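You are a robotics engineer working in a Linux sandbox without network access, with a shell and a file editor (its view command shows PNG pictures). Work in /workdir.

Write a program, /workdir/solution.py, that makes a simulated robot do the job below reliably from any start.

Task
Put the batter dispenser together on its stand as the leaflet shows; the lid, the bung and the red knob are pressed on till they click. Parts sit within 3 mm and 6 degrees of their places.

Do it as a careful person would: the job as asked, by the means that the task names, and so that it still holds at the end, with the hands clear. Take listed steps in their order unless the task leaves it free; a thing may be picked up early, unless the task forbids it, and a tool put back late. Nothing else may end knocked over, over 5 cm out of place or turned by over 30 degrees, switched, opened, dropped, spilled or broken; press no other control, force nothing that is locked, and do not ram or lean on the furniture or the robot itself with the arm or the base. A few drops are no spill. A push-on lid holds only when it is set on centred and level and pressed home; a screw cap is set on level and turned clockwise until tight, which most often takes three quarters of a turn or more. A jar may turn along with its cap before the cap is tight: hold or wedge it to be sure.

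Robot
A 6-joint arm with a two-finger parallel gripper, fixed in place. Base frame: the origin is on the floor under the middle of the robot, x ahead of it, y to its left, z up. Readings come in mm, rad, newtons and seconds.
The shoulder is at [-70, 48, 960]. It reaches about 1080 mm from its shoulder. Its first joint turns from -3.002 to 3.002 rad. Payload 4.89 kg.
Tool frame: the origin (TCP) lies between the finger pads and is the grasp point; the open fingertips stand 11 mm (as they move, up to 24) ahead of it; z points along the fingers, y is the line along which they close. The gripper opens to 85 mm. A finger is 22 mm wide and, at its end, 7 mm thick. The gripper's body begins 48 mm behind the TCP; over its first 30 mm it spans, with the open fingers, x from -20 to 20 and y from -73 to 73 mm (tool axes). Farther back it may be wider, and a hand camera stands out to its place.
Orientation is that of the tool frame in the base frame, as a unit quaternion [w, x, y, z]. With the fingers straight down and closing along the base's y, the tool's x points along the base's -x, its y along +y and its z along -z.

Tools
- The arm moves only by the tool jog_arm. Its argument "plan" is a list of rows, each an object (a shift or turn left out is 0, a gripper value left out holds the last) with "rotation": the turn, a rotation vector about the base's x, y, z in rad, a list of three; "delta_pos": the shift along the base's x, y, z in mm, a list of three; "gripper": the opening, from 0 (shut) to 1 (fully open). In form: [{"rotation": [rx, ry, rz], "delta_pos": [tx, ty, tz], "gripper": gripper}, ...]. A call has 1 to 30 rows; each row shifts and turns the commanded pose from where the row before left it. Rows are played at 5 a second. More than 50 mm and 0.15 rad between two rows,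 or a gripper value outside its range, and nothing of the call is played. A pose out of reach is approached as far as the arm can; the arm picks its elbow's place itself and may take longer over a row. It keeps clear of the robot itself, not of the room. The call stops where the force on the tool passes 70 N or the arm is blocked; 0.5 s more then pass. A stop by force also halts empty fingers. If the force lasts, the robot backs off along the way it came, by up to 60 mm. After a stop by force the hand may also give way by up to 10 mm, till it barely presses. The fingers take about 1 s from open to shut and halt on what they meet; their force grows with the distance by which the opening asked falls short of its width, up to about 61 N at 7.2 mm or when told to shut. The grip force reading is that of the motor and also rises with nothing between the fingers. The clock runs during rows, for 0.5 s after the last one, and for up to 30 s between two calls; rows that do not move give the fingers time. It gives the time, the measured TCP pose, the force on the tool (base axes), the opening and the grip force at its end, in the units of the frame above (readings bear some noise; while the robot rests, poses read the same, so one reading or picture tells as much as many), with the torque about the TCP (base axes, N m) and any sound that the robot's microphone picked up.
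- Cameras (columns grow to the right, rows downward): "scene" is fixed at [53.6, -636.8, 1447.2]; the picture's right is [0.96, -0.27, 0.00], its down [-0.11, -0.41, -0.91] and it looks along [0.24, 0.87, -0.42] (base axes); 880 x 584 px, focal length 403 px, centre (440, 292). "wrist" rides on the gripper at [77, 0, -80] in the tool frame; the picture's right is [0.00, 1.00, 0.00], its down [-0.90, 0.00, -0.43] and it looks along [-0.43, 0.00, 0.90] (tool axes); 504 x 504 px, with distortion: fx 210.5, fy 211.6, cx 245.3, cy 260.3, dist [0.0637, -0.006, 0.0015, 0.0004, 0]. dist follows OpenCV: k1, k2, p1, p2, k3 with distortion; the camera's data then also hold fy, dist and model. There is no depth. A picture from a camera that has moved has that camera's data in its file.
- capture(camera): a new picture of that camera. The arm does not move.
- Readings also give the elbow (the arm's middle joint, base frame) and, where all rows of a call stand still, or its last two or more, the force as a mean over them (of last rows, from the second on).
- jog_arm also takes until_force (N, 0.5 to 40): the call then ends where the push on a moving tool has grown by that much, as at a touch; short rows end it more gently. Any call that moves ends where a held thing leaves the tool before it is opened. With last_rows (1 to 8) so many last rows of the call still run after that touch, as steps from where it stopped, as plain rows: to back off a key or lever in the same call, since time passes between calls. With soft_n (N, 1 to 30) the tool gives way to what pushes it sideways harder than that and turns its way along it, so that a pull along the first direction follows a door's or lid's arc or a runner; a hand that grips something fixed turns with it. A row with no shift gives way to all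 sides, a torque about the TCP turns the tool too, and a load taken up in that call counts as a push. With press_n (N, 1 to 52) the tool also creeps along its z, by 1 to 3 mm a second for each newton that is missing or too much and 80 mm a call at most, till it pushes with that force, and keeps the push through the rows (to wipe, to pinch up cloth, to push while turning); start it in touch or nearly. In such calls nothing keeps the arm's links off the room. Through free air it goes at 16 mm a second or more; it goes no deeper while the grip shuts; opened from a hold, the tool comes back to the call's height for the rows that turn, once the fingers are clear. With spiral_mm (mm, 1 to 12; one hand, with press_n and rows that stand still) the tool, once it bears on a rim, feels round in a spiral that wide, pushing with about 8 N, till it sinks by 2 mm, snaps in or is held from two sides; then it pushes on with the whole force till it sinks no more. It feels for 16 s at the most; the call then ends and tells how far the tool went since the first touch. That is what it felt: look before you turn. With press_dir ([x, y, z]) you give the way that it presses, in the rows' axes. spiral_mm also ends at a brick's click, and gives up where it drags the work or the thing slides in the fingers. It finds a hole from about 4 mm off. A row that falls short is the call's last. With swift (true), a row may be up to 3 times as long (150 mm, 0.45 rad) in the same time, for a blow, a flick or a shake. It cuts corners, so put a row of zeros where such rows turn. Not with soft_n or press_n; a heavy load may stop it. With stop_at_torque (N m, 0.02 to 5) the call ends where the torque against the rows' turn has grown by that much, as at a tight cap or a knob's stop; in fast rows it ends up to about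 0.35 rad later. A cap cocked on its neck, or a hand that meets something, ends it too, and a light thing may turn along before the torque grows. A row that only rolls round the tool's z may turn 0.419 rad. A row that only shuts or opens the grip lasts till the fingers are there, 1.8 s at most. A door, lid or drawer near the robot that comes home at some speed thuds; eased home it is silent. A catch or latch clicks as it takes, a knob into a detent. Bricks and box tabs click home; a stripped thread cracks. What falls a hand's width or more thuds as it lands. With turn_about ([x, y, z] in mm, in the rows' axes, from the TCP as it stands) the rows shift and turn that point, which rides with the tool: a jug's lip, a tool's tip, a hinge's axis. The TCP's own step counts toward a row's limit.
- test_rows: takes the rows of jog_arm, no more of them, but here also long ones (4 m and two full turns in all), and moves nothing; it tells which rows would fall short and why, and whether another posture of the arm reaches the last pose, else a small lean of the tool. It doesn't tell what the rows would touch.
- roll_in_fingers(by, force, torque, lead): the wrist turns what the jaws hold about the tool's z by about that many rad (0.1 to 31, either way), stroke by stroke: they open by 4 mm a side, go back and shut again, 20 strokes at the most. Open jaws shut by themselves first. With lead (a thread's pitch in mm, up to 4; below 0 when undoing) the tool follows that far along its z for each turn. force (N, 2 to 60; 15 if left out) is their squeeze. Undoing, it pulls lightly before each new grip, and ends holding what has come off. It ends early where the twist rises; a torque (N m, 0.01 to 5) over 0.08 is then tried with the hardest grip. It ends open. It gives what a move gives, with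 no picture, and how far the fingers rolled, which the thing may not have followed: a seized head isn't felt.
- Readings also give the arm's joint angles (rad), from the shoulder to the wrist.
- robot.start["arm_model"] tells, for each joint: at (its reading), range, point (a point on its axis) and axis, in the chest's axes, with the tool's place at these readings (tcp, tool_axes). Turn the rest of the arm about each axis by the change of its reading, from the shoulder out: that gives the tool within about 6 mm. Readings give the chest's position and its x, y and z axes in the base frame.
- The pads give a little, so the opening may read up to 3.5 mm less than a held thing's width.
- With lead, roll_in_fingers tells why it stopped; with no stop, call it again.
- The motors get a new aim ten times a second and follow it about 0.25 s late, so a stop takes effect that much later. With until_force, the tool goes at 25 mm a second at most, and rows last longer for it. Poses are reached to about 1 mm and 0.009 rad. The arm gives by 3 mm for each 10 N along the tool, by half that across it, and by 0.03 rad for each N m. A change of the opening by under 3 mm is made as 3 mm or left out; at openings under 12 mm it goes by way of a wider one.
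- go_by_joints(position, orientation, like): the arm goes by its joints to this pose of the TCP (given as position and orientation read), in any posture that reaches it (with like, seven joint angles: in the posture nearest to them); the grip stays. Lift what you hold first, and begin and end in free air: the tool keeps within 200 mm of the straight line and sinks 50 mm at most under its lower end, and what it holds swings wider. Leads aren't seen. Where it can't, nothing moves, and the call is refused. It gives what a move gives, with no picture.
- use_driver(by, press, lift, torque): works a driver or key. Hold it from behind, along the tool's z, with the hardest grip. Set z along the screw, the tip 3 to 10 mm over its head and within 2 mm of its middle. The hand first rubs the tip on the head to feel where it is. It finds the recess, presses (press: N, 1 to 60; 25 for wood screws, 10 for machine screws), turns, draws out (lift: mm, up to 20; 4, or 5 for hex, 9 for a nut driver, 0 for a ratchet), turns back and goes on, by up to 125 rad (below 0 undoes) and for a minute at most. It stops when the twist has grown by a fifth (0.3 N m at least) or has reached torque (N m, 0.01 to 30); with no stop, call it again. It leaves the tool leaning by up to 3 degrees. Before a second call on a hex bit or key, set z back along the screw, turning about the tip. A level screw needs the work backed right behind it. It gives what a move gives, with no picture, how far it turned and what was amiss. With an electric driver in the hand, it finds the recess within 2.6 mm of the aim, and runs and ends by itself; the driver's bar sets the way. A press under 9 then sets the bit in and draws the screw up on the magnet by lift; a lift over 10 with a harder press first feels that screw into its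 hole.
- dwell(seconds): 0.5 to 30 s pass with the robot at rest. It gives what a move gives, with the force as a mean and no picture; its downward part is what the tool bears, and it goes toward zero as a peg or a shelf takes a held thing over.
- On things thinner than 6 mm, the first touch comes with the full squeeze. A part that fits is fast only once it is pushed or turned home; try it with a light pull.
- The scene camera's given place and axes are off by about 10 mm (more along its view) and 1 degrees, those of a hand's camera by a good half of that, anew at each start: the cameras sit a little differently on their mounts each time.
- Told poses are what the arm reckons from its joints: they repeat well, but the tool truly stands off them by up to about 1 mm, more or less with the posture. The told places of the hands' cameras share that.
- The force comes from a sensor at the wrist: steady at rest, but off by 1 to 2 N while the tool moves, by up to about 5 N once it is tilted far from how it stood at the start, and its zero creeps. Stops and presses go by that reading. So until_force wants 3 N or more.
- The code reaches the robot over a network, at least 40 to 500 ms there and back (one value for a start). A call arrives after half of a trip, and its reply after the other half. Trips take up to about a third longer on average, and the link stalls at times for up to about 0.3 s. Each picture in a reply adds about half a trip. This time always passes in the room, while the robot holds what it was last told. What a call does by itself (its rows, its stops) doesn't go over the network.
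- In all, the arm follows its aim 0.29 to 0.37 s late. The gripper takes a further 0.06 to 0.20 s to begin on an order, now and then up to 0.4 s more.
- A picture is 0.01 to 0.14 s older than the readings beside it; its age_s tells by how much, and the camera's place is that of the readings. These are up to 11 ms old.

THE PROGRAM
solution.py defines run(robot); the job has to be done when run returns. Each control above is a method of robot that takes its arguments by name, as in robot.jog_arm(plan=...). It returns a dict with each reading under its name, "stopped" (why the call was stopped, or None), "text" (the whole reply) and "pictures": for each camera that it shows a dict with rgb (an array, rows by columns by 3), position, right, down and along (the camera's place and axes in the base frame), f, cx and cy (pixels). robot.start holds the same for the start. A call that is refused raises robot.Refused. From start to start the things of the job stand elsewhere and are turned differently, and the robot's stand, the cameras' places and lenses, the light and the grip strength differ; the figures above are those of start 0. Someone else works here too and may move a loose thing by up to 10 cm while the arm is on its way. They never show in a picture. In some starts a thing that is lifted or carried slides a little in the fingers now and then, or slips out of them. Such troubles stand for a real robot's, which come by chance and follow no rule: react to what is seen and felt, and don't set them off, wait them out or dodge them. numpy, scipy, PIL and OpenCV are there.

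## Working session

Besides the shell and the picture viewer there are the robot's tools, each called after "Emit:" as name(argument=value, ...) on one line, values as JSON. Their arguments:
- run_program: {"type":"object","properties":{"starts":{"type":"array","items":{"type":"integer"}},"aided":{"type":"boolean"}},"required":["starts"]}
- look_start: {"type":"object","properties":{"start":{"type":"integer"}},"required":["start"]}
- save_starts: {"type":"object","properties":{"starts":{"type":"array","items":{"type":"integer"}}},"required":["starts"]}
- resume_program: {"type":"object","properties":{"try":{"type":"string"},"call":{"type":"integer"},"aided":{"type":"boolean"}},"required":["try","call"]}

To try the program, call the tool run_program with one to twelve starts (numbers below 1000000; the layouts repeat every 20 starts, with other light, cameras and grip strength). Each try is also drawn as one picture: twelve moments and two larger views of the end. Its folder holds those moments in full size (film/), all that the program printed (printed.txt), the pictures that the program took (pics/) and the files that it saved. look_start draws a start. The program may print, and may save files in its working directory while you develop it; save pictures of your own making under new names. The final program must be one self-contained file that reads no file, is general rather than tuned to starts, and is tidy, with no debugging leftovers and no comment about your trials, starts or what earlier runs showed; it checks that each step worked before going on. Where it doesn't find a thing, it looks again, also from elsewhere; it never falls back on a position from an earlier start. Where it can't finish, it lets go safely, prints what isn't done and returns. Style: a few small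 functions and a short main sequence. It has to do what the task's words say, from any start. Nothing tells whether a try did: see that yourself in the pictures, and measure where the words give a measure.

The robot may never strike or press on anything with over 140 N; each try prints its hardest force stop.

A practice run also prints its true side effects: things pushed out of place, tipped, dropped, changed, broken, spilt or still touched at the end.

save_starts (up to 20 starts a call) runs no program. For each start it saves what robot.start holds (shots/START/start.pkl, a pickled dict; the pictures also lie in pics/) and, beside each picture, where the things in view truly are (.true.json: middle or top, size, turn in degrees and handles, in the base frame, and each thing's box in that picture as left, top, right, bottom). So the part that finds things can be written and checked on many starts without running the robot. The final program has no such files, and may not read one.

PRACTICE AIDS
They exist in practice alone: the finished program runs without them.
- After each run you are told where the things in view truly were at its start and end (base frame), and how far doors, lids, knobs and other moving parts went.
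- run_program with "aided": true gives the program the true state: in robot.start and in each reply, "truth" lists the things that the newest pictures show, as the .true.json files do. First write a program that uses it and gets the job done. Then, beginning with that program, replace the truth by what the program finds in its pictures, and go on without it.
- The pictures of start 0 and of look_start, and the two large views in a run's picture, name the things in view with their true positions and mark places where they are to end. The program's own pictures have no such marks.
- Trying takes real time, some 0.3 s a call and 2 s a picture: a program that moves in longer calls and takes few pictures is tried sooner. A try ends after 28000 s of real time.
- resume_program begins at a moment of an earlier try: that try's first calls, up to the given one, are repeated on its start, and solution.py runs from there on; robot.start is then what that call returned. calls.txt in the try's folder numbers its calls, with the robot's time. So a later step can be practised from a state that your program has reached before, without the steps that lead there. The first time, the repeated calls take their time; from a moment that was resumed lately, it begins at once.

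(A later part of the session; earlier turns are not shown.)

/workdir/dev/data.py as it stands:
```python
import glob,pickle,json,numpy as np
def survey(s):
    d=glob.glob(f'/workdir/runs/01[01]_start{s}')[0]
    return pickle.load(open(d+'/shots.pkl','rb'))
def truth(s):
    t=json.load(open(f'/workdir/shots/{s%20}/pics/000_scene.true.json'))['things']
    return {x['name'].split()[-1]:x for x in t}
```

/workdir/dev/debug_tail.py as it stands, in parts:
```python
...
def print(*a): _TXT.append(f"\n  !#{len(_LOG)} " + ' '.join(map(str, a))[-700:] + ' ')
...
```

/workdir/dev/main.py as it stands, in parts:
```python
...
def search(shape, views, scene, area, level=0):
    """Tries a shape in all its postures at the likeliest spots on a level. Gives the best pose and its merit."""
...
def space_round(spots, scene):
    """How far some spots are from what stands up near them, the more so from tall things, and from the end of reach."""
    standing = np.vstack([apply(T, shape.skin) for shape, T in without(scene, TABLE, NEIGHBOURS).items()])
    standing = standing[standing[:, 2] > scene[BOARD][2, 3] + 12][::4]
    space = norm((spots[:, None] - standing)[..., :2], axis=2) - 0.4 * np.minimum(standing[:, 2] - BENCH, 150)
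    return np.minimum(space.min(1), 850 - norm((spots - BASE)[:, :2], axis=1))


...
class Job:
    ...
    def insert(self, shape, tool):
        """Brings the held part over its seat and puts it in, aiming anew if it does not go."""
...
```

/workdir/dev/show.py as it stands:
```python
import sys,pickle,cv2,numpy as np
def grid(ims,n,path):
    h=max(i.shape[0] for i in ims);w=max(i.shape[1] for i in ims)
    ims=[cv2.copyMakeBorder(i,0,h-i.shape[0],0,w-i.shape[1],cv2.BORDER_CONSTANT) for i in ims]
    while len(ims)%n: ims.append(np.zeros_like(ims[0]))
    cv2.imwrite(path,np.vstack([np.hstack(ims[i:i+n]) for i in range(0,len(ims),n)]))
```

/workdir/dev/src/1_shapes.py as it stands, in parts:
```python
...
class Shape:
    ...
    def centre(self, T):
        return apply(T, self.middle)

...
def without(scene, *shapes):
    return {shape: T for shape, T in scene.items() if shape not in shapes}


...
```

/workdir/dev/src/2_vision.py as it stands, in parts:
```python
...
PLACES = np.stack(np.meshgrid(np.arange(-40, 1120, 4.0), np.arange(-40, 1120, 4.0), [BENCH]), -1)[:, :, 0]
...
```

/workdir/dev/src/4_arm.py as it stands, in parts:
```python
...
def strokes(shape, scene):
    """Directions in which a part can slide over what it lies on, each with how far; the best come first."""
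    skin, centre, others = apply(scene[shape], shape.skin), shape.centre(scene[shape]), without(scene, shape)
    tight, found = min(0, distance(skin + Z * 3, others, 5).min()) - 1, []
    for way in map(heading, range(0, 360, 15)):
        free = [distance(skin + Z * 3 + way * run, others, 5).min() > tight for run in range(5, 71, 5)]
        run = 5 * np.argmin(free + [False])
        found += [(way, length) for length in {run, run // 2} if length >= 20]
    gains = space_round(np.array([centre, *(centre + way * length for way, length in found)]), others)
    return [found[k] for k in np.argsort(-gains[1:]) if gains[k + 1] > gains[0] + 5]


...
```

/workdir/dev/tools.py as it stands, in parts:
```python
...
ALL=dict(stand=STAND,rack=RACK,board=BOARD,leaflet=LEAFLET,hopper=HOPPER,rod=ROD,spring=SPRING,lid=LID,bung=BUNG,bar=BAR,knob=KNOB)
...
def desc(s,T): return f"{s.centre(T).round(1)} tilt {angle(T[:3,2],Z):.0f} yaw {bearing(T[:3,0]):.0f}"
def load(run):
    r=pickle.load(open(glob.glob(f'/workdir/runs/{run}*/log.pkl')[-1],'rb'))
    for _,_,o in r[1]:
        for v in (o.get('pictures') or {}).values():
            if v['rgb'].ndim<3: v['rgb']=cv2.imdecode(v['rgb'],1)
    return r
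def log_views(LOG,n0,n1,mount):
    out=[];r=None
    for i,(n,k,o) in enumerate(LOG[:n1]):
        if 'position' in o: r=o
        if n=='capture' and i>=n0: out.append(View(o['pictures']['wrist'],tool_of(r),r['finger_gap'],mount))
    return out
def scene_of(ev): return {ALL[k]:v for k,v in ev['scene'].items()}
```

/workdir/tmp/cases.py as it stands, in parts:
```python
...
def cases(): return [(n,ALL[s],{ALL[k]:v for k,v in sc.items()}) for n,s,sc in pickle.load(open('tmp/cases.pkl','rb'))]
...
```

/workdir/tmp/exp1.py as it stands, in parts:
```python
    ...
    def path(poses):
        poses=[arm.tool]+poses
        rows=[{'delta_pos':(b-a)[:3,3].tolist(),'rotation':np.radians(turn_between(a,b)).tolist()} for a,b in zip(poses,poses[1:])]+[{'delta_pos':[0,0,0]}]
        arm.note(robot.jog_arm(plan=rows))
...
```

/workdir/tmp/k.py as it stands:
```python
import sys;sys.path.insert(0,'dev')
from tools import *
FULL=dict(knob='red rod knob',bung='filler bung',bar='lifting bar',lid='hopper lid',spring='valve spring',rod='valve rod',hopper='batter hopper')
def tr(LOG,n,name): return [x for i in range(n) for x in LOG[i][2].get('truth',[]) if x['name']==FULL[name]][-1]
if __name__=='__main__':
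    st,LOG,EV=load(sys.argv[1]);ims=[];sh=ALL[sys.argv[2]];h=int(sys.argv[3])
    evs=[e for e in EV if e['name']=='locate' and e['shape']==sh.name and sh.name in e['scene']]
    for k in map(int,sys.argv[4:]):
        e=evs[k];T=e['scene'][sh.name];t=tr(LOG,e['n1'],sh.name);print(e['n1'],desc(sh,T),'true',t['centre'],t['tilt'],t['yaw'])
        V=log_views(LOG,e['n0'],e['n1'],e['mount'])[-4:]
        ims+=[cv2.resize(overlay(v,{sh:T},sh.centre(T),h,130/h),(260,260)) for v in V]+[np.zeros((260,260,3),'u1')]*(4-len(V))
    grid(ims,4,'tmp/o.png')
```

```bash
cd /workdir; cat dev/src/5_job.py
```

```text
# ---------------------------------------------------------------- the job

ORDER = (HOPPER, ROD, SPRING, LID, BUNG, BAR, KNOB)
CLICKS = (LID, BUNG, KNOB)
# Each part's seat: the thing that centres it, the point of that thing, and the height above the bench.
SEATS = {HOPPER: (STAND, (0, -12, 160), 66), ROD: (HOPPER, (0, 0, 20), 67), SPRING: (ROD, (0, 0, 182), 151),
         LID: (HOPPER, (0, 0, 129), 189), BUNG: (LID, (34, 0, 13), 196), BAR: (LID, (0, 0, 33), 222),
         KNOB: (LID, (0, 0, 33), 236)}
# Survey poses: bearing and distance from the base, height, turn of the hand, outward lean.
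SURVEY = ((76, 660, 1060, 0, 0), (64, 680, 1060, 70, 0), (50, 560, 1050, 0, 28), (50, 640, 1060, 0, 0),
          (36, 680, 1060, -70, 0), (20, 640, 1060, 0, 0))
FAIR = 0.42


class Job:
    def __init__(self, robot):
        self.arm, self.scene, self.done = Arm(robot), {}, []
        self.bounds, self.area = {TABLE: pose([500, 500, BENCH])}, near(BASE, 1150)
        self.ruled_out = {shape: ~self.area for shape in CUES}
        self.part = self.gripped = self.held = self.clicked = None
        self.variations = cycle([(0, 0, 0), (-7, 50, 60), (7, 100, -60)])

    # ---- moving

    def travel(self, goal, gap=None):
        """Takes the hand, with what it holds, to a pose by a clear way. The last leg stops at a touch."""
        arm, scene, gap = self.arm, {**self.scene, **self.bounds}, self.arm.gap if gap is None else gap
        load = apply(self.held, self.part.skin[::3]) if self.part else np.zeros((0, 3))
        try:
            corners = route(arm.tool, goal, (arm.gap, gap), scene, load)
        except Trouble:
            corners = route(arm.tool, HOME, (arm.gap,) * 2, scene, load) + route(HOME, goal, (arm.gap, gap), scene, load)
        for corner in corners:
            if corner is goal and abs(gap - arm.gap) > 1 and not self.part:
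                arm.set_gap(gap)
            guard = {'until_force': 8} if corner is goal else {}
            if not arm.is_at(corner, 3, 1.5) and not (arm.move(corner, **guard) and arm.is_at(corner, 8, 4)):
                raise Trouble(f'the arm stopped on its way ({arm.stopped})')

    def settle(self, goal):
        """Takes out what is left of the error in the hand's pose."""
        if not self.arm.is_at(goal, 0.4, 0.4):
            self.arm.move(goal, 5, until_force=8)

    # ---- finding things

    def survey(self):
        """Pictures of the whole work area, from other places than the last time."""
        views, (aside, further, twist) = [], next(self.variations)
        for side, out, height, roll, outward in SURVEY:
            self.travel(pose(BASE) @ turn(Z * (side + aside)) @ pose([out + further, 0, height]) @ turn(Y * -outward)
                        @ turn(Z * (roll + twist)) @ DOWN, 85)
            views.append(self.arm.look())
        return views

    def look_at(self, shape, T, count=4):
        """Close pictures of a thing from all round."""
        top = max(45, apply(T, shape.skin)[:, 2].max() - BENCH)
        bounds = {**self.bounds, TABLE: pose(Z * top) @ self.bounds[TABLE]}
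        tools = viewpoints(shape.centre(T), norm(shape.half), self.arm.eye, without(self.scene, shape), bounds, count)
        views = []
        for tool in tools[::1 if self.arm.roll < 0 else -1]:
            self.travel(tool, 85)
            views.append(self.arm.look())
        return views

    def seek(self, shape, views, area):
        """Searches an area of the bench, and the dispenser too if a part may have fallen on it."""
        results = [search(shape, views, self.scene, area)]
        if results[0][1] < SURE and self.gripped is not None and shape is ORDER[len(self.done)]:
            for level in {SEATS[shape][2], min(SEATS[shape][2], SEATS[BUNG][2])}:
                results.append(search(shape, views, self.scene, area & near(self.seat(HOPPER)[:3, 3], 60), level))
        return best_of(results)

    def spot(self, shape, views, enough=0.25):
        """Looks for a thing in some pictures of the work area. Tells whether it is there."""
        T, merit = self.seek(shape, views, self.area & ~self.ruled_out[shape])
        if merit > enough:
            self.scene[shape] = T
        return merit > enough

    def find(self, shape, views, enough=0.3):
        """Looks for a thing in some pictures of the work area, and in fresh ones if it is not in those."""
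        for _ in range(4):
            if views and self.spot(shape, views, enough):
                return
            views += self.survey()
            if self.gripped is not None:
                views += self.look_at(STAND, self.scene[STAND])
        raise Hopeless(f'the {shape.name} was not found')

    def find_stand(self, views):
        """Finds the stand. Only once the camera's mount is fitted with it does it show whether it is the stand."""
        for _ in range(3):
            self.find(STAND, views, 0.15)
            self.calibrate(views)
            if self.calibrate(views) > FAIR:
                return
            del self.scene[STAND]
            self.arm.mount = np.eye(4)
            views[:] = self.survey()
        raise Hopeless('the stand was not found')

    def take_stock(self):
        """Finds everything on the bench."""
        scene, views = self.scene, []
        self.arm.move(raised(self.arm.tool, 1060))
        self.find_stand(views)
        wood = np.argwhere(blur(plan_view('wood', views, {}, PLACES, self.area), 2) > 0.4)[:, ::-1].astype(np.int32)
        self.area = cv2.fillConvexPoly(np.zeros(self.area.shape, np.uint8), cv2.convexHull(wood), 1) > 0
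        self.area &= near(scene[STAND][:3, 3], 490)
        self.find(LEAFLET, views)
        scene[LEAFLET] = align_leaflet(scene[LEAFLET], views, scene)
        self.area &= distance(PLACES, {LEAFLET: scene[LEAFLET] @ pose(Z * 200)}, 300) > 215
        for shape in (HOPPER, ROD):
            self.find(shape, views)
        self.calibrate(views + self.look_at(STAND, scene[STAND]))
        for shape in (RACK, BOARD):
            self.find(shape, views, FAIR)
        for shape in (HOPPER, ROD, LID, KNOB, BAR, BUNG, SPRING):
            self.spot(shape, views)
        self.bounds[NEIGHBOURS] = pose(scene[STAND][:3, 3]) @ turn(Z * bearing((scene[BOARD] - scene[RACK])[:3, 3]))

    def calibrate(self, views):
        """Fits the stand and the camera's mount together, each way round of the foot. Gives the fit's merit."""
        results, ring = [], self.seat(HOPPER)
        for spin in (0, 90, 180, 270):
            for view in views:
                view.camera = view.told @ self.arm.mount
            start = nudged(self.scene[STAND], ring, [0, 0, 0, 0, 0, spin])
            T, met = fit(STAND, start, views, self.scene, WITH_MOUNT, (9, 7, 5, 4, 4, 2.5, 1.5, 1.2))
            results.append((met, T, inv(views[0].told) @ views[0].camera))
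        met, self.scene[STAND], self.arm.mount = max(results, key=lambda result: result[0])
        self.bounds[TABLE] = pose(self.scene[STAND][:3, 3])
        for view in views:
            view.camera = view.told @ self.arm.mount
        return met

    def review(self):
        """Looks over the whole bench again after a mishap, as anything loose may have moved."""
        views, scene = self.survey(), self.scene
        if fit(STAND, scene[STAND], views, scene, TIGHT)[1] < FAIR:
            on_stand = {shape: inv(scene[STAND]) @ scene.pop(shape) for shape in self.done}
            self.spot(STAND, views, 0.2)
            self.calibrate(views + self.look_at(STAND, scene[STAND]))
            scene.update({shape: scene[STAND] @ T for shape, T in on_stand.items()})
        for shape in (RACK, BOARD, *ORDER[len(self.done):]):
            if shape not in scene or fit(shape, scene[shape], views, scene, TIGHT)[1] < FAIR:
                self.spot(shape, views, FAIR if shape in FIXED else 0.25)

    def check_others(self, shape, views):
        """Follows up the things close to a part that are in plain view but not where they were."""
        centre = shape.centre(self.scene[shape])
        for other, T in without(self.scene, shape, STAND, LEAFLET, *self.done).items():
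            if distance(centre[None], {other: T}, 120)[0] < 120 and share_seen(other, T, views, self.scene) > 0.6:
                if fit(other, T, views, self.scene, TIGHT)[1] < 0.25:
                    T, merit = search(other, views, self.scene, self.area & near(other.centre(T), 130))
                    if merit > FAIR:
                        self.scene[other] = T

    def locate(self, shape):
        """Gets a part's exact pose from close pictures, following it if it has been moved."""
        self.ruled_out[shape][:], doubted = False, False
        for _ in range(8):
            if shape not in self.scene:
                self.find(shape, [], 0.25)
            guess = self.scene[shape]
            views = self.look_at(shape, guess, 5 if doubted else 4)
            results = [self.seek(shape, views, self.area & near(shape.centre(guess), 130)),
                       refit(shape, guess, views, self.scene)] if len(views) > 1 else [(None, 0)]
            T, merit = best_of(results)
            if doubted := 0.3 < merit < FAIR and not doubted:
                self.scene[shape] = T
            elif merit < FAIR:
                del self.scene[shape]
                self.ruled_out[shape] |= near(shape.centre(guess), 20)
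            else:
                T = orient_knob(T, views, self.scene) if shape is KNOB else T
                self.scene[shape] = settled(shape, T) if shape in (BUNG, KNOB) and tilt(T) < 6 else T
                self.check_others(shape, views)
                if norm(shape.centre(T) - shape.centre(guess)) < 35:
                    return
        raise Hopeless(f'the {shape.name} was not found')

    # ---- handling

    def seat(self, shape):
        """The pose in which a part belongs."""
        carrier, point, height = SEATS[shape]
        x, y, _ = apply(self.scene[carrier], np.array(point))
        return pose([x, y, self.scene[STAND][2, 3] + height], self.scene[STAND][:3, :3])

    def pick(self, shape, grasp):
        arm = self.arm
        self.travel(grasp.hover, grasp.opening)
        self.settle(grasp.hover)
        empty = arm.force[2]
        T, met = fit(shape, self.scene[shape], [arm.look()], self.scene, TIGHT)
        if met < 0.25 or norm(shape.centre(T) - shape.centre(self.scene[shape])) > 2.5:
            raise Trouble(f'the {shape.name} is not where it was')
        if not arm.move(grasp.tool, 4, until_force=7) and not arm.is_at(grasp.tool, 2, 3):
            arm.move(grasp.hover, 10)
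            raise Trouble(f'the fingers met something on the way to the {shape.name}')
        arm.set_gap(0)
        if not max(1, 0.6 * grasp.width - 1) < arm.gap < grasp.width + 4:
            arm.set_gap(grasp.opening)
            arm.move(grasp.hover, 10)
            raise Trouble(f'the fingers missed the {shape.name}')
        self.gripped = inv(arm.tool) @ grasp.part
        self.gripped[1, 3] = grasp.held[1, 3]
        self.part, self.held = shape, self.gripped
        del self.scene[shape]
        if shape is HOPPER:
            self.ease_out(empty)
        arm.move(grasp.hover, 10)
        self.check_hold()

    def ease_out(self, empty):
        """Rocks the hopper out of the rack's ring, where it may stick. The load tells if the rack comes along."""
        arm = self.arm
        start, ring = arm.tool, pose(apply(arm.tool @ self.held, Z * 90))
        if norm(ring[:3, 3] - apply(self.scene[RACK], np.array([-5, 50, 100]))) > 20:
            return
        for degrees in (2, -2.5, 3, -3.5, 2, -3):
            rocking = [nudged(start, ring, [0, 0, 0.7 * k, *heading(90 * k) * degrees]) for k in range(1, 17)]
            arm.follow(rocking + [pose(Z * 13) @ start])
            if empty - arm.force[2] < 4.2:
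                return
            arm.move(start, 5)
        self.release()
        raise Trouble('the hopper sticks in the rack')

    def check_hold(self):
        """Makes sure that the part is still in the fingers, and measures how a long one has slid and turned there."""
        arm, shape = self.arm, self.part
        if arm.gap < 1:
            raise Trouble(f'the {shape.name} slipped out')
        if shape not in (HOPPER, ROD, LID, BAR):
            return
        view, start = arm.look(), arm.tool @ self.gripped
        pads = arm.tool @ pose(Z * (fingertip(arm.gap) - 5))
        ways = [(np.eye(4), np.r_[-Z, 0, 0, 0], range(0, 15, 2)), (pads, np.r_[0, 0, 0, Y], (0, 3, -3, 6, -6)),
                (start, np.r_[0, 0, 0, Z], (0, 4, -4, 8, -8, 12, -12))]
        for pivot, way, amounts in ways[:3 if shape is LID else 2]:
            starts = [nudged(start, pivot, way * amount) for amount in amounts]
            fits = [fit_edges(shape, T, [view], {}, IN_HAND, (3, 2, 1.5, 1.2), arm.tool[:3, :3]) for T in starts]
            best = np.argmax([met - 0.006 * abs(amount) for (_, met), amount in zip(fits, amounts)])
            start, (T, met) = starts[best], fits[best]
        if met > 0.35:
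            self.held = inv(arm.tool) @ T

    def release(self, rise=45):
        """Opens the fingers and draws the hand up."""
        arm = self.arm
        self.scene[self.part], self.part = arm.tool @ self.held, None
        arm.set_gap(arm.gap + 14)
        arm.move(pose(Z * rise) @ arm.tool, 15)

    def keep_low(self, goal):
        """Carries the held part towards a pose as far as it can go just over the bench, where a fall is short."""
        arm, way = self.arm, []
        hand_and_scene = arm.gap, {**self.scene, **self.bounds}, apply(self.held, self.part.skin[::3])
        for tool in leg(arm.tool, pose([*goal[:2, 3], arm.tool[2, 3]], goal[:3, :3]), 25, 8)[1:]:
            if norm((goal - tool)[:2, 3]) < 150 or not clear(leg(tool, raised(tool, 1040)), *hand_and_scene, margin=10):
                break
            way.append(tool)
        if way and not arm.follow(way):
            raise Trouble(f'the arm stopped on its way ({arm.stopped})')

    def set_down(self, tool):
        """Puts the held part down on a board."""
        shape = self.part
        self.travel(pose(Z * 45) @ tool)
        self.check_hold()
        lowest = apply(tool @ self.held, shape.skin)[:, 2].min() - self.scene[BOARD][2, 3] - 8
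        self.arm.move(pose(Z * (8 - lowest)) @ tool, 10, until_force=6)
        self.arm.move(pose(Z * (-1.5 - lowest)) @ tool, 1.5, until_force=3.5)
        self.release()
        self.scene[shape] = settled(shape, self.scene[shape])

    def insert(self, shape, tool):
        """Brings the held part over its seat and puts it in, aiming anew if it does not go."""
        arm, rise = self.arm, ENTRIES[shape][0]
        self.keep_low(tool)
        self.travel(pose(Z * rise) @ tool)
        for _ in range(3):
            self.check_hold()
            self.check_carrier(shape)
            tool = aimed(shape, self.seat(shape), arm.tool @ self.held) @ inv(self.held)
            self.settle(pose(Z * rise) @ tool)
            if self.lower(shape, tool):
                return self.release(rise)
            arm.move(pose(Z * rise) @ tool, 10)
        raise Trouble(f'the {shape.name} does not go in')

    def check_carrier(self, shape):
        """Makes sure, from over its seat, that what is to take a part has not moved."""
        scene = {**self.scene, shape: self.arm.tool @ self.held}
        if fit(STAND, scene[STAND], [self.arm.look()], scene, TIGHT)[1] < 0.25:
            raise Trouble('the stand has moved')

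    def lower(self, shape, tool):
        """Lowers the held part into its seat, and presses it if it is one that clicks. Tells whether it is home."""
        arm, clicks = self.arm, self.arm.clicks
        arm.move(pose(Z * (1 if shape is SPRING else -2)) @ tool, 3, until_force=5)
        short = (arm.tool - tool)[2, 3]
        if shape not in CLICKS:
            return short < (25 if shape is SPRING else 3.5)
        if arm.clicks > clicks or (arm.gap > 1 and short < 17 and arm.press()):
            self.clicked = shape
        return self.clicked is shape

    def inspect(self, shape):
        """Measures a part that has been put in. Tells whether it sits in its place."""
        seat = aimed(shape, self.seat(shape), self.scene[shape])
        views = self.look_at(shape, seat, 3)
        T, met = fit_edges(shape, seat, views, self.scene, (2, 2, 2, 1.5, 1.5, 4), (4, 2.5, 1.5, 1.2))
        self.scene[shape] = T
        return met > 0.3 and norm(shape.centre(T) - shape.centre(seat)) < 3.5 and norm(turn_between(seat, T)) < 5

    def seems_in(self, shape):
        if shape in CLICKS:
            return self.clicked is shape
        return shape in self.scene and norm(shape.centre(self.scene[shape]) - shape.centre(self.seat(shape))) < 8

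    def push_out(self, shape):
        """Slides a part into the open with the shut fingers."""
        if not (poses := shove(shape, {**self.scene, **self.bounds})):
            raise Trouble(f'no way to take the {shape.name}')
        arm, (hover, start, end, away) = self.arm, poses
        self.travel(hover, 0)
        if arm.move(start, 4, until_force=5):
            arm.move(end, 4, until_force=5)
            self.scene[shape] = pose((arm.tool - start)[:3, 3]) @ self.scene[shape]
        arm.move(pose((away - end)[:3, 3]) @ arm.tool, 8, until_force=8)

    def carry(self, shape):
        """Takes a part to its seat, or one move nearer to that."""
        if not (move := plan(shape, self.seat(shape), {**self.scene, **self.bounds})):
            return self.push_out(shape)
        grasp, tool, final = move
        self.pick(shape, grasp)
        if final:
            self.insert(shape, tool)
        else:
            self.set_down(tool)

    def assemble(self, shape):
        """Gets one part into its place, starting afresh after each mishap."""
        upset, mishaps = False, 0
        for _ in range(14):
            try:
                self.empty_hand()
                if (inspected := self.seems_in(shape)) and (self.inspect(shape) or shape in CLICKS):
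                    return self.done.append(shape)
                if upset:
                    self.review()
                upset = False
                self.locate(shape)
                if inspected or not self.seems_in(shape):
                    self.carry(shape)
            except Trouble as trouble:
                print(trouble)
                upset, mishaps = True, mishaps + 1
                if mishaps > 5:
                    break
        raise Hopeless(f'the {shape.name} could not be put in')

    def empty_hand(self):
        """Sets down what the hand still holds on a free spot. What fell over its seat is looked for there first."""
        if not (shape := self.part):
            return
        T, scene = self.arm.tool @ self.held, {**self.scene, **self.bounds}
        if self.arm.gap < 1:
            if norm((T - self.seat(shape))[:2, 3]) < 30:
                self.scene[shape] = self.seat(shape)
            self.part = None
            return
        tools = (shape.resting(turn(Z * yaw) @ pose(axes=T[:3, :3]), spot) @ inv(self.held)
                 for spot in free_spots(scene, 6) for yaw in range(0, 360, 30))
        tool = next((tool for tool in tools if clear([tool, pose(Z * 45) @ tool], self.arm.gap + 14, scene)), None)
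        if tool is None:
            raise Trouble(f'no free spot for the {shape.name}')
        self.set_down(tool)

    def withdraw(self):
        """Leaves the hand empty and clear. With no way to a free spot, a part is put down where it is."""
        try:
            self.empty_hand()
        except Trouble:
            self.arm.move(pose(Z * (BENCH - self.arm.tool[2, 3])) @ self.arm.tool, 4, until_force=4)
            self.release()
        self.travel(raised(self.arm.tool, 1080))


def aimed(shape, seat, now):
    """The seat, spun to the one of its like poses that is nearest to the part's present pose."""
    likes = [seat @ turn(Z * spin) for spin in SPINS.get(shape, range(360))]
    likes += [T @ FLIPS[shape] for T in likes if shape in FLIPS]
    return min(likes, key=lambda T: -np.trace(T[:3, :3].T @ now[:3, :3]))


def run(robot):
    job = Job(robot)
    try:
        try:
            job.take_stock()
            for part in ORDER:
                job.assemble(part)
        finally:
            job.withdraw()
    except (Trouble, Hopeless, robot.Refused) as trouble:
        print(trouble)
    left = [part.name for part in ORDER if part not in job.done]
    print('Not in place: ' + ', '.join(left) if left else 'The dispenser is put together.')
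```

```bash
cd /workdir; cat dev/tools.py dev/par.sh tmp/st.py tmp/wh.py tmp/wh2.py tmp/a.py tmp/cases.py; cat dev/debug_tail.py; ls runs | tail -50 | tr '\n' ' '; ls cache | wc -l
```

```text
import sys,os,time,pickle;sys.path.insert(0,'/workdir/dev')
os.system(f'cat /workdir/dev/src/*.py > /workdir/dev/m{os.getpid()}.tmp; mv /workdir/dev/m{os.getpid()}.tmp /workdir/dev/main.py')
import main
from main import *
from data import *
from show import grid
cv2.setNumThreads(1)
def angle(a,b): return np.degrees(np.arccos(np.clip(unit(a)@unit(b),-1,1)))
ALL=dict(stand=STAND,rack=RACK,board=BOARD,leaflet=LEAFLET,hopper=HOPPER,rod=ROD,spring=SPRING,lid=LID,bung=BUNG,bar=BAR,knob=KNOB)
def tool_of(r):
    w,x,y,z=r['orientation'];return pose(r['position'],Rotation.from_quat([x,y,z,w]).as_matrix())
def mount_of(m): return pose(m[:3],Rotation.from_rotvec(m[3:]).as_matrix())
def views_of(sh,m): return [View(c['pictures']['wrist'],tool_of(r),r['finger_gap'],m) for n,r,c in sh]
def overlay(v,scene,centre=None,half=None,k=1,only=None):
    im=v.lens['rgb'][:,:,::-1].copy();o=np.zeros(2)
    if centre is not None:
        o=np.round(v.project(np.array(centre)[None])[0])-half
        im=cv2.warpAffine(im,np.array([[k,0,-o[0]*k],[0,k,-o[1]*k]],float),(int(2*half*k),)*2,flags=cv2.INTER_CUBIC)
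    elif k!=1: im=cv2.warpAffine(im,np.array([[k,0,0],[0,k,0]],float),(int(504*k),)*2,flags=cv2.INTER_CUBIC)
    for s,T in scene.items():
        if only and s not in only: continue
        for u in (v.outline(s,T,scene)[1]-o)*k: cv2.circle(im,tuple(np.round(u*8).astype(int).tolist()),6,(0,255,0),-1,cv2.LINE_AA,3)
    return im
def desc(s,T): return f"{s.centre(T).round(1)} tilt {angle(T[:3,2],Z):.0f} yaw {bearing(T[:3,0]):.0f}"
def load(run):
    r=pickle.load(open(glob.glob(f'/workdir/runs/{run}*/log.pkl')[-1],'rb'))
    for _,_,o in r[1]:
        for v in (o.get('pictures') or {}).values():
            if v['rgb'].ndim<3: v['rgb']=cv2.imdecode(v['rgb'],1)
    return r
def log_views(LOG,n0,n1,mount):
    out=[];r=None
    for i,(n,k,o) in enumerate(LOG[:n1]):
        if 'position' in o: r=o
        if n=='capture' and i>=n0: out.append(View(o['pictures']['wrist'],tool_of(r),r['finger_gap'],mount))
    return out
def scene_of(ev): return {ALL[k]:v for k,v in ev['scene'].items()}
#!/bin/bash
# usage: par.sh script a b c ...  -> runs the script on the arguments in two processes
export OMP_NUM_THREADS=1 OPENBLAS_NUM_THREADS=1
s=$1; shift; A=(); B=(); i=0
for x in "$@"; do if ((i++%2)); then B+=($x); else A+=($x); fi; done
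python $s "${A[@]}" > tmp/outA.txt 2>&1 & sleep 2; python $s "${B[@]}" > tmp/outB.txt 2>&1; wait
cat tmp/outA.txt tmp/outB.txt
import sys;sys.path.insert(0,'dev');sys.path.insert(0,'tmp')
from tools import *
from k import FULL
class R: pass
for run in sys.argv[1:]:
    st,LOG,EV=load(run)
    r=R();r.start=st;job=Job(r)
    caps=[i for i,l in enumerate(LOG) if l[0]=='capture']
    V=log_views(LOG,0,13,np.eye(4));W=log_views(LOG,13,caps[9]+1,np.eye(4))
    if run.endswith('134'): W=[]
    def truth(n): 
        l=[x for i in range(caps[9]+1) for x in LOG[i][2].get('truth',[]) if x['name']==n]
        return l and l[-1]
    out=[]
    job.arm.move=lambda *a,**k:True
    def survey():
        if out: out.append('AGAIN')
        return list(V)
    job.survey=survey;job.look_at=lambda *a:W
    sk=job.seek
    def seek(sh,*a):
        T,m=sk(sh,*a);t=truth(FULL.get(sh.name,{'stand':'dispenser stand'}.get(sh.name,sh.name)))
        out.append(f"{sh.name[:3]}{m*100:.0f}"+(f"(e{e:.0f})" if t and T is not None and (e:=norm((sh.centre(T)-t['centre'])[:2]))>6 else ''));return T,m
    job.seek=seek;cal=job.calibrate
    def c(v): m=cal(v);out.append(f"cal{m*100:.0f}");return m
    job.calibrate=c
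    try: job.take_stock()
    except Exception as e: out.append(repr(e))
    print(run[-3:],*out,(inv(job.scene[LEAFLET])@[*truth('leaflet')['centre'],1])[:3].round(),flush=True)
import sys;sys.path.insert(0,'dev');sys.path.insert(0,'tmp')
from tools import *
for run in sys.argv[1:]:
    C=pickle.load(open(run,'rb'));out=[]
    for e in [C['survey']]+[e for e in C['locs'] if e['shape']=='bung']:
        V=[View(*v,e['mount']) for v in e['views']];sc=scene_of(e);t=e['true'].get('bung',e['true']);c=np.array(t['centre'])
        area=np.unpackbits(e['area'])[:PLACES[...,0].size].reshape(PLACES.shape[:2])>0
        if e is not C['survey']: area&=near(c,130)
        T,m=search(BUNG,V,sc,area);F,f=search(BUNG,V,sc,area&~near(c,30))
        err=norm(BUNG.centre(T)-c) if T is not None else -1
        out.append(f"{m*100:.0f}{'' if 0<=err<3 else f'(e{err:.0f})'}/{f*100:.0f}")
    print(run[-7:-4],*out,flush=True)
import sys;sys.path.insert(0,'dev');sys.path.insert(0,'tmp')
from tools import *
for run in sys.argv[1:]:
    C=pickle.load(open(run,'rb'));out=[]
    for e in C['locs']:
        if e['shape']=='bung' or e['shape'] not in e['scene']: continue
        sh=ALL[e['shape']];V=[View(*v,e['mount']) for v in e['views']];sc=scene_of(e);c=np.array(e['true']['centre'])
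        area=np.unpackbits(e['area'])[:PLACES[...,0].size].reshape(PLACES.shape[:2])>0
        area&=near(c,130)
        T,m=search(sh,V,sc,area);F,f=search(sh,V,sc,area&~near(c,norm(sh.half)+25))
        err=norm(sh.centre(T)-c) if T is not None else -1
        if F is not None and norm(sh.centre(F)-c)<5: f=0
        out.append(f"{sh.name[:3]}{m*100:.0f}{'' if 0<=err<3 else f'(e{err:.0f})'}/{f*100:.0f}")
    print(run[-7:-4],*out,flush=True)
from cases import *
if sys.argv[1]=='0':
  for a,b,g,sc,l in pickle.load(open('tmp/routes.pkl','rb')):
    sc={ALL[k]:v for k,v in sc.items()}
    try: route(a,b,g,sc,l);print('direct',end=' ')
    except Trouble:
        try: route(a,HOME,g,sc,l)+route(HOME,b,g,sc,l);print('home',end=' ')
        except Trouble: print('NONE',end=' ')
  print()
C=cases()
for i in map(int,sys.argv[1:]):
    n,sh,sc=C[i];out=[];t0=time.time()
    for k in range(4):
        m=plan(sh,seat_of(sh,sc),sc)
        if m:
            out.append(f"P{tilt(m[0].part):.0f}L{lean(m[0].tool):.0f}>{tilt(m[1]@m[0].held):.0f}L{lean(m[1]):.0f}")
            if m[2]: out.append('seat');break
            sc={**sc,sh:settled(sh,m[1]@m[0].held)};continue
        p=shove(sh,sc)
        if not p: out.append(f'NONE({len(strokes(sh,sc))})');break
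        d=(p[2]-p[1])[:3,3];out.append(f"shove{(sc[NEIGHBOURS][:3,:3].T@d)[:2].round()}L{lean(p[1]):.0f}");sc={**sc,sh:pose(d-unit(d)*4)@sc[sh]}
    print(n,*out,f'{time.time()-t0:.0f}s',flush=True)
import sys;sys.path.insert(0,'dev');sys.path.insert(0,'tmp')
from tools import *
ALL.update(bench=TABLE,neighbours=NEIGHBOURS)
def top(sc,sh,name,tools=(),size=300,half=150,path=None):
    B=sc[NEIGHBOURS];c=apply(inv(B),sh.centre(sc[sh]));im=np.full((size,size,3),255,'u1');k=size/2/half
    P=[np.c_[apply(inv(B)@T,s.skin),np.full(len(s.skin),s is sh)] for s,T in sc.items() if s not in(TABLE,NEIGHBOURS)]
    P+=[np.c_[apply(inv(B)@T,hull(g)[0]),np.full(len(hull(g)[0]),2)] for T,g in tools]
    P=np.vstack(P)
    for x,y,z,m in P[P[:,2].argsort()]:
        cv2.circle(im,(int((x-c[0])*k+size/2),int(size/2-(y-c[1])*k)),1,(0,0,255) if m==1 else (0,160,0) if m==2 else (int(min(255,z*1.3)),int(max(0,170-z*1.5)),int(max(0,170-z*3))),-1)
    cv2.putText(im,name,(4,14),0,.5,(0,0,0));return im
def cases(): return [(n,ALL[s],{ALL[k]:v for k,v in sc.items()}) for n,s,sc in pickle.load(open('tmp/cases.pkl','rb'))]
def seat_of(sh,sc): return pose(apply(sc[STAND],np.array([34*(sh is BUNG),-12,SEATS[sh][2]])),sc[STAND][:3,:3])
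if __name__=='__main__':
    C=[]
    for f in sorted(glob.glob('runs/028*/drops.pkl')):
        for d in pickle.load(open(f,'rb')):
            if d['result'] and d['result']!='ok' and 'after' in d: C.append((f[14:17]+d['shape'],d['shape'],{**d['after'],**d['bounds']}))
    st,LOG,EV=load('027_start150');e=[e for e in EV if e['name']=='locate'][-1];C.append(('150spring','spring',{**e['scene'],**e['bounds']}))
    st,LOG,EV=load('028_start171');e=[e for e in EV if e['name']=='review'][0];C.append(('171hopper','hopper',{**e['scene'],**e['bounds']}))
    pickle.dump(C,open('tmp/cases.pkl','wb'))
    grid([top(sc,sh,n) for n,sh,sc in cases()],5,'tmp/o.png')


# ======== development only ========
import pickle as _pk, time as _time, traceback as _tb
_LOG, _EV, _TXT, _print, _M = [], [], [], print, []
def print(*a): _TXT.append(f"\n  !#{len(_LOG)} " + ' '.join(map(str, a))[-700:] + ' ')
def _say(t): _TXT.append(t + ' ')
class _Rec:
    def __init__(s, r): s.r, s.start, s.Refused, s.t, s.truth = r, r.start, r.Refused, 0, {}
    def __getattr__(s, n):
        def call(**k):
            o = getattr(s.r, n)(**k); _LOG.append((n, k, {a: b for a, b in o.items() if a != 'text'})); s.t = o.get('time', s.t)
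            if o.get('heard'): _say(f"<{o['heard']}>")
            if 'press_n' in k: _say(f"<spiral #{len(_LOG)}>")
            if o.get('stopped') and 'until_force' not in k: _say(f"<#{len(_LOG)} {o['stopped'][:50]}>")
            if 'truth' in o: s.truth = {x['name'].split()[-1]: x for x in o['truth'] if 'crank' not in x['name']}
            return o
        return call
def _err(job, sh):
    t, T = job.arm.robot.truth.get(sh.name), job.scene.get(sh)
    if T is None: return 'none'
    return f"t{tilt(T):.0f}" + (f"/{t['tilt']} e{norm(sh.centre(T) - t['centre']):.1f}" if t else '')
def _wrap(name):
    f = getattr(Job, name)
    def g(self, *a, **k):
        n0 = len(_LOG); sh = a[0] if a and isinstance(a[0], Shape) else self.part; _M.clear()
        if name == 'assemble': _say(f"\n{sh.name}#{n0}:")
        if name == 'pick': _say(f"P({tilt(a[1].part):.0f} L{lean(a[1].tool):.0f} w{a[1].width:.0f}+{a[1].opening - a[1].width:.0f})")
        if name == 'set_down': _say(f"D({tilt(a[0] @ self.held):.0f} L{lean(a[0]):.0f})")
        if name == 'review': _say('review')
        try: r = f(self, *a, **k)
        finally:
            _EV.append(dict(name=name, shape=sh and sh.name, n0=n0, n1=len(_LOG), mount=self.arm.mount, held=self.held, gripped=self.gripped, part=self.part and self.part.name, tool=self.arm.tool,
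                            scene={s.name: T for s, T in self.scene.items()}, bounds={s.name: T for s, T in self.bounds.items()}, area=np.packbits(self.area), done=[s.name for s in self.done]))
        best = max([m for n, m in _M if sh and n == sh.name] + [0])
        if name == 'locate': _say(f"loc({_err(self, sh)} m{best}" + (f" @{sh.centre(inv(self.scene[STAND]) @ self.scene[sh]).round().astype(int).tolist()})".replace(', ', ',') if sh in self.scene and 'review ' in _TXT[-3:] else ')'))
        if name == 'spot' and (not r or best < 33): _say(f"spot({sh.name} m{best})")
        if name == 'inspect': _say(f"insp({'ok' if r else 'BAD'} {_err(self, sh)} m{best} {(inv(self.seat(sh)) @ sh.centre(self.scene[sh]).tolist().__add__([1]))[:3].__sub__(sh.middle).round(1)}" + (f" y{bearing((inv(self.seat(sh)) @ self.scene[sh])[:3, 0]):.0f})" if sh in SPINS else ')'))
        if name == 'check_hold':
            d = sh.centre(self.held) - sh.centre(self.gripped); t = self.arm.robot.truth.get(sh.name)
            e = norm(sh.centre(self.arm.tool @ self.held) - t['centre']) if t else 0
            if best: _say(f"h{best}" + (f"(slid {norm(d):.1f} e{e:.1f})" if norm(d) > 1.5 or e > 1.5 else ''))
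        if name == 'lower': _say(f"low({'' if r else 'NO '}{self.arm.tool[2, 3] - a[1][2, 3]:.1f})")
        return r
    setattr(Job, name, g)
def _merit(name):
    f = globals()[name]
    def g(*a, **k):
        n = len(_M); r = f(*a, **k); del _M[n:]; _M.append((a[0].name, round(r[1] * 100))); return r
    globals()[name] = g
for _n in ('fit_edges', 'fit', 'refit', 'search'): _merit(_n)
for _n in ('locate', 'inspect', 'spot', 'calibrate', 'check_hold', 'pick', 'insert', 'lower', 'set_down', 'review', 'assemble'): _wrap(_n)
_run = run
def run(robot):
    rec = _Rec(robot)
    try: _run(rec)
    except Exception: print(_tb.format_exc())
    for _, _, o in _LOG:
        o['pictures'] = {k: dict(v, rgb=cv2.imencode('.jpg', v['rgb'], [1, 97, cv2.IMWRITE_JPEG_SAMPLING_FACTOR, cv2.IMWRITE_JPEG_SAMPLING_FACTOR_444])[1]) for k, v in (o.get('pictures') or {}).items() if k == 'wrist'}
    _pk.dump((robot.start, _LOG, _EV), open('log.pkl', 'wb'))
    _say(f't={rec.t} cpu={_time.process_time():.0f}')
    open('dbg.txt', 'w').write(''.join(_TXT) + '\n'); _print(_TXT[-2].strip()[-200:])
022_start87 022_start88 022_start90 022_start93 023_start100 023_start102 023_start107 023_start88 023_start90 023_start93 024_start103 024_start106 024_start112 024_start115 025_start103 025_start106 025_start109 025_start111 026_start121 026_start123 026_start126 026_start128 026_start131 026_start132 026_start134 026_start135 026_start136 026_start137 026_start138 026_start139 027_start140 027_start142 027_start144 027_start145 027_start146 027_start147 027_start148 027_start149 027_start150 027_start153 027_start154 027_start157 028_start163 028_start165 028_start169 028_start171 028_start172 028_start173 028_start176 028_start178 15
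```

```bash
cd /workdir; cat > tmp/b.py <<'E'
from cases import *
for n,sh,sc in cases():
    print(n, round(space_round(sh.centre(sc[sh])[None], without(sc,sh))[0]), end='; ')
E
python tmp/b.py; echo; (time dev/par.sh tmp/st.py 027_start140 027_start142 027_start144 027_start145 027_start146 027_start147 027_start148 027_start149 026_start121 026_start123 026_start126 026_start128) 2>&1 | tail -18
```

```text
165bung -29; 165bar 9; 169bar -6; 172bar -5; 172knob -17; 173lid 73; 173bar -25; 178bar -21; 150spring -33; 171hopper 46; 
140 sta54(e8) cal78 cal78 lea80(e20) hop71 rod81 cal74 rac77 boa75 hop71 rod81 lid66 kno94 bar79 bun72 spr60 [-161.    5.   17.]
144 sta62(e6) cal77 cal77 lea86(e19) hop66 rod79 cal74 rac78 boa85 hop69 rod81 lid67 kno89 bar83 bun81 spr60 [-162.    1.   16.]
146 sta39(e6) cal77 cal77 lea62(e81) hop64 rod83 cal73 rac70 boa85 hop66 rod86 lid70 kno91 bar84 bun78 spr58 [-161.    2.   15.]
148 sta34(e7) cal76 cal76 lea83(e19) hop65 rod79 cal74 rac66 boa76 hop67 rod82 lid69 kno91 bar67 bun81 spr66 [-161.   -1.   15.]
121 sta53(e7) cal73 cal73 lea78(e18) hop59 rod74 cal70 rac66 boa75 hop64 rod78 lid70 kno89 bar75 bun71 spr66 [-160.   -3.   16.]
126 sta40 cal71 cal71 lea66(e86) hop58 rod77 cal67 rac63 boa80 hop59 rod80 lid60 kno83 bar78 bun47 spr48 [-161.   -2.   16.]
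142 sta43(e8) cal74 cal75 lea88(e18) hop62 rod77 cal72 rac72 boa87 hop65 rod80 lid68 kno80 bar84 bun85 spr49 [-161.    1.   15.]
145 sta60 cal76 cal76 lea85(e19) hop63 rod80 cal72 rac74 boa80 hop64 rod81 lid54 kno77 bar82 bun81 spr55 [-161.    2.   16.]
147 sta53 cal74 cal74 lea79(e19) hop66 rod80 cal71 rac69 boa80 hop71 rod83 lid67 kno90 bar72 bun86 spr52 [-162.   -0.   15.]
149 sta40 cal76 cal76 lea80(e18) hop66 rod81 cal73 rac70 boa71 hop68 rod84 lid73 kno87 bar83 bun80 spr56 [-161.   -1.   16.]
123 sta44 cal76 cal76 lea87(e19) hop66 rod77 cal74 rac70 boa75 hop68 rod79 lid65 kno92 bar83 bun79 spr46 [-161.    1.   16.]
128 sta28 cal69 cal69 lea67(e39) hop56 rod67 cal66 rac57 boa73 hop59 rod69 lid61 kno82 bar50 bun75 spr44 [-162.   -1.   16.]

real	4m59.315s
user	9m38.948s
sys	0m1.383s
```

```bash
cd /workdir; python - <<'E'
import re
s=open('dev/src/4_arm.py').read()
s=s.replace("""    gains = space_round(np.array([centre, *(centre + way * length for way, length in found)]), others)
    return [found[k] for k in np.argsort(-gains[1:]) if gains[k + 1] > gains[0] + 5]""","""    now, *gains = space_round(np.array([centre, *(centre + way * length for way, length in found)]), others)
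    return [found[k] for k in np.argsort(gains)[::-1] if now + 5 < gains[k] and now < 30]""")
open('dev/src/4_arm.py','w').write(s)
E
for r in 169 171 173 176; do echo "== $r"; grep -n -i "not found\|!#" runs/028_start$r/dbg.txt | cut -c1-260 | head -8; done; cat dev/drops2.py | head -60
```

```text
== 169
5:  !#110 dropped review loc(t90/90 e0.5 m73 @[212,-43,15]) P(90 L36 w16+14) D(0 L54) loc(t0/0 e0.5 m72) P(0 L8 w16+14) <thud> 
6:  !#168 dropped review loc(t90/90 e0.7 m70 @[299,-27,15]) P(90 L45 w16+14) D(0 L45) loc(t0/0 e0.7 m71) P(0 L8 w16+14) <thud> 
7:  !#224 dropped review loc(t0/0 e0.5 m66 @[238,-43,28]) P(0 L8 w16+14) <thud> 
8:  !#256 dropped review loc(t90/90 e0.4 m73 @[258,-81,15]) P(90 L45 w16+14) D(0 L45) loc(t0/0 e0.6 m70) P(0 L8 w16+14) D(1 L8) 
10:  !#341 dropped review loc(t14/15 e0.8 m63 @[216,-119,35]) P(14 L10 w27+14) h65(slid 0.3 e1.5) <thud> 
11:  !#373 dropped review loc(t0/0 e1.3 m61 @[192,78,25]) P(0 L0 w27+14) h59 <thud> 
12:  !#409 dropped review loc(t0/0 e1.5 m64 @[237,6,24]) P(0 L0 w27+14) h58 <thud> 
13:  !#445 dropped review loc(t0/0 e1.3 m63 @[258,-35,24]) P(0 L0 w27+14) h59 D(1 L0) h57 
== 171
3:  !#40 the arm stopped on its way (stopped in row 5: the held thing left the tool; the commanded pose is now the measured one) review spot(hopper m22) spot(hopper m19) spot(hopper m23) 
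4:  !#162 the hopper was not found 
5:  !#162 Not in place: hopper, rod, spring, lid, bung, bar, knob t=486.0 cpu=139 
== 173
5:  !#110 dropped review loc(t90/90 e1.2 m70 @[360,-151,8]) P(90 L45 w16+14) D(0 L45) loc(t0/180 e0.5 m70) P(0 L0 w16+14) <thud> 
6:  !#169 dropped review loc(t0/180 e1.1 m72 @[174,53,29]) P(0 L0 w16+14) <thud> 
7:  !#204 dropped review loc(t90/90 e0.5 m66 @[98,31,8]) P(90 L45 w16+14) D(0 L45) loc(t0/0 e1.1 m70) P(0 L0 w16+14) <thud> 
8:  !#266 dropped review loc(t90/103 e3.2 m59 @[109,62,9]) P(90 L45 w16+14) D(0 L45) loc(t0/180 e0.7 m70) P(0 L0 w16+14) D(1 L0) 
10:  !#349 dropped review loc(t180/180 e0.2 m51 @[145,-181,15]) 
11:  !#371 no way to take the lid 
13:  !#387 the fingers missed the bung review loc(t0/0 e0.2 m66 @[303,-40,20]) P(0 L0 w16+14) <thud> 
14:  !#418 dropped review loc(t111/111 e0.8 m67 @[-43,103,13]) P(111 L8 w27+14) 
== 176
4:  !#74 the arm stopped on its way (stopped in row 7: the held thing left the tool; the commanded pose is now the measured one) review loc(t0/0 e0.4 m76 @[-120,-121,98]) P(0 L0 w8+14) h76 h76 low(0.6) insp(ok t0/0 e1.1 m59 [-0.1 -0.5  0.3]) 
6:  !#142 dropped review loc(t0/0 e0.5 m79 @[256,3,29]) P(0 L0 w16+14) <thud> 
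7:  !#173 dropped review loc(t90/90 e1.0 m72 @[249,74,16]) P(90 L30 w16+14) D(0 L60) loc(t0/0 e0.7 m79) P(0 L0 w16+14) <thud> 
8:  !#227 dropped review loc(t0/0 e0.6 m81 @[273,32,29]) P(0 L0 w16+14) <thud> 
9:  !#259 dropped review loc(t90/90 e1.1 m71 @[133,161,8]) P(90 L12 w16+14) D(91 L12) loc(t91/90 e1.3 m78) P(89 L45 w16+14) D(0 L44) loc(t0/0 e0.3 m79) P(0 L0 w16+14) D(1 L0) 
11:  !#372 dropped review loc(t0/0 e1.9 m72 @[135,33,25]) P(0 L0 w27+14) h62 <thud> 
12:  !#409 dropped review loc(t0/0 e1.7 m69 @[184,-24,25]) P(0 L0 w27+14) h62 <thud, thud> <thud> 
13:  !#447 dropped review spot(knob m0) loc(t0/0 e1.9 m71 @[164,-55,25]) P(0 L16 w27+14) <#477 stopped in row 9: the held thing left the tool; th> 

# ---- practice: where do parts end up that fall from carrying height, and can they be got back?
_OUT = []
class _Dropped(Exception): pass
def _truth(job, sh): return job.arm.robot.truth.get(sh.name)
def _ins(self, shape, tool):
    if shape in (HOPPER, ROD): return _insert(self, shape, tool)
    arm, B = self.arm, self.bounds[NEIGHBOURS]; rng = self.rng; sc = {**self.scene, **self.bounds}
    if _OUT and _OUT[-1].get('result') is None: _OUT[-1]['result'] = 'ok'
    if self.left == 0:
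        self.empty_hand(); raise _Dropped
    for _ in range(200):
        p = apply(B, np.array([rng.uniform(115, 290) * (-1 if shape is BAR else 1), rng.uniform(-110, 80), rng.uniform(150, 300)]))
        goal = pose(p - shape.centre(tool @ self.held)) @ tool
        below = np.c_[np.tile(p[:2], (30, 1)), np.linspace(BENCH + 28, p[2], 30)]
        if room(goal, arm.gap, sc, apply(self.held, shape.skin[::3])) > 8 and distance(below, self.scene, 60).min() > norm(shape.half[:2]) + 5: break
    self.travel(goal); self.left -= 1
    if arm.gap < 1: raise Trouble('slipped')
    arm.set_gap(min(85, arm.gap + 25)); arm.robot.dwell(seconds=4); self.part = None
    _OUT.append(dict(shape=shape.name, at=apply(inv(B), p), n=len(_LOG), B=B, scene={s.name: T for s, T in self.scene.items()}, bounds={s.name: T for s, T in self.bounds.items()}, result=None, moves=0))
    raise Trouble('dropped')
_insert, Job.insert = Job.insert, _ins
_assemble = Job.assemble
def _a(self, shape):
    if shape in (HOPPER, ROD): return _assemble(self, shape)
    self.rng = np.random.default_rng(int(self.arm.tool[0, 3] * 1000) % 99999); self.left = _DROP['n']; upset = False; fails = 0
    _say(f'\n{shape.name}:')
    for _ in range(40):
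        mine = _OUT and _OUT[-1]['shape'] == shape.name and _OUT[-1]['result'] is None
        try:
            self.empty_hand()
            if upset: self.review()
            upset = False
            if mine and 'true' not in _OUT[-1]: _OUT[-1]['true'] = _truth(self, shape)
            if mine and _OUT[-1]['true'] and _OUT[-1]['true']['centre'][2] < 600: raise Hopeless('floor')
            self.locate(shape)
            if mine: _OUT[-1].setdefault('T', self.scene[shape]); _OUT[-1]['moves'] += 1; _OUT[-1].setdefault('after', {s.name: T for s, T in self.scene.items()})
            self.carry(shape)
        except _Dropped: break
        except (Trouble, Hopeless) as t:
            print(t); upset = True; fails = 0 if str(t) == 'dropped' else fails + 1
            if isinstance(t, Hopeless) or 'no way' in str(t) or fails > 3:
                if mine: _OUT[-1]['result'] = str(t)
                break
    self.empty_hand(); self.done.append(shape)
    if shape not in self.scene: self.scene[shape] = pose([2000, 2000, 0])
    _pk.dump(_OUT, open('drops.pkl', 'wb'))
Job.assemble = _a
Job.seems_in = lambda self, shape, f=Job.seems_in: shape in (HOPPER, ROD) and f(self, shape)
Job.seat = lambda self, shape, f=Job.seat: f(self, shape) if shape in (HOPPER, ROD, SPRING, LID) else pose(Z * (SEATS[shape][2] - SEATS[LID][2])) @ f(self, LID)
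```

```bash
cd /workdir; cat > tmp/c.py <<'E'
import sys;sys.path.insert(0,'dev');sys.path.insert(0,'tmp')
from tools import *
for run in sys.argv[1:]:
    st,LOG,EV=load('028_start'+run)
    seen=set()
    for e in EV:
        if e['name']=='review' and e is not None:
            pass
    D=pickle.load(open(glob.glob(f'runs/028_start{run}/drops.pkl')[0],'rb')) if glob.glob(f'runs/028_start{run}/drops.pkl') else []
    jobs=[(d['shape'],d['n']) for d in D if d['result'] and 'not found' in d['result']]
    if run=='171': jobs=[('hopper',40)]
    for name,n in jobs:
        e=next(e for e in EV if e['name']=='review' and e['n0']>=n);sh=ALL[name]
        caps=[i for i in range(e['n0'],e['n1']) if LOG[i][0]=='capture'][:6]
        V=log_views(LOG,e['n0'],caps[-1]+1,e['mount']);sc=without(scene_of(e),sh)
        tr=[x for i in range(e['n0'],min(len(LOG),e['n1']+60)) for x in LOG[i][2].get('truth',[]) if x['name'].split()[-1]==name and 'crank' not in x['name']]
        area=np.unpackbits(e['area'])[:PLACES[...,0].size].reshape(PLACES.shape[:2])>0
        t0=time.time();T,m=search(sh,V,sc,area)
        print(run,name,n,f'm{m:.2f}',T is not None and desc(sh,T),tr and (tr[0]['centre'],tr[0]['tilt']),f'{time.time()-t0:.0f}s',flush=True)
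E
dev/par.sh tmp/c.py 171 173 176 169
```

```text
171 hopper 40 m0.70 [356.7 417.7 800.7] tilt 180 yaw -180 ([357.0, 418.0, 800.0], 180) 3s
176 bung 572 m0.59 [447.6 518.5 756.5] tilt 47 yaw 177 ([447.0, 520.0, 762.0], 111) 1s
176 bar 777 m0.47 [463.  493.7 739.6] tilt 96 yaw -46 ([376.0, 737.0, 850.0], 0) 9s
173 bung 718 m0.44 [510.  602.3 762.6] tilt 168 yaw -178 ([507.0, 600.0, 764.0], 53) 3s
169 knob 1445 m0.77 [494.6 566.4 762.5] tilt 59 yaw 161 ([495.0, 566.0, 764.0], 99) 1s
```

```bash
cd /workdir; (time dev/par.sh tmp/wh2.py cache/*.pkl) 2>&1 | tail -20; dev/par.sh tmp/wh.py cache/*.pkl | tr '\n' ';'
```

```text
103 hop57/0 rod72/0 rod68/0
109 hop58/0 rod71/0
121 hop59/0 rod70/0 spr75/9 lid64/0 bar68/18 kno67/0
126 hop55/0 rod65/0 spr65/13 lid62/0
131 hop62/0 rod69/0 spr71/10 lid64/0 bar69/24 kno72/0
135 hop64/0 rod71/0 rod33(e5)/0 spr77/13 lid63/0 bar72/29 kno66/0 kno77/0
137 hop63/0 rod75/0 spr79/12 lid68/18 bar76/25 kno75/0 kno56/0 kno77/0
139 hop68/0 rod79/0 spr80/2 spr83/2 lid74/0 bar85/36 kno81/0
106 hop67/0 rod75/0 rod76/0 rod77/0 rod78/0
111 hop69/0 rod75/0
123 hop65/0 rod76/0 spr77/13 lid68/0 bar76/19 bar79/19 kno78/0
128 hop53/0 rod64/0 spr47/4 lid61/0 bar57/22 bar73/15 kno76/0
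132 hop54/0 rod62/0 spr65/10 lid58/13 bar67/26 kno78/0
136 hop61/0 rod69/0 spr76/13 lid67/18 bar77/11 kno73/0
138 hop59/0 rod77/0 spr78/10 lid67/19 bar76/40 kno73/0

real	2m58.901s
user	5m43.225s
sys	0m0.426s
103 76/32;109 76/36;121 71/41 66/16 59/10 69/12;126 48/32 67/16 61/13;131 76/40 67/16;135 83/36 71/18;137 62/36 72/14 71/16 69/16 67/16 63/13 68/13 73/15;139 85/39 77/14;106 76/36;111 82/36;123 78/34 73/17;128 75/36 65/19;132 79/37 63/16;136 75/37 69/12;138 80(e3)/40 71/18;
```

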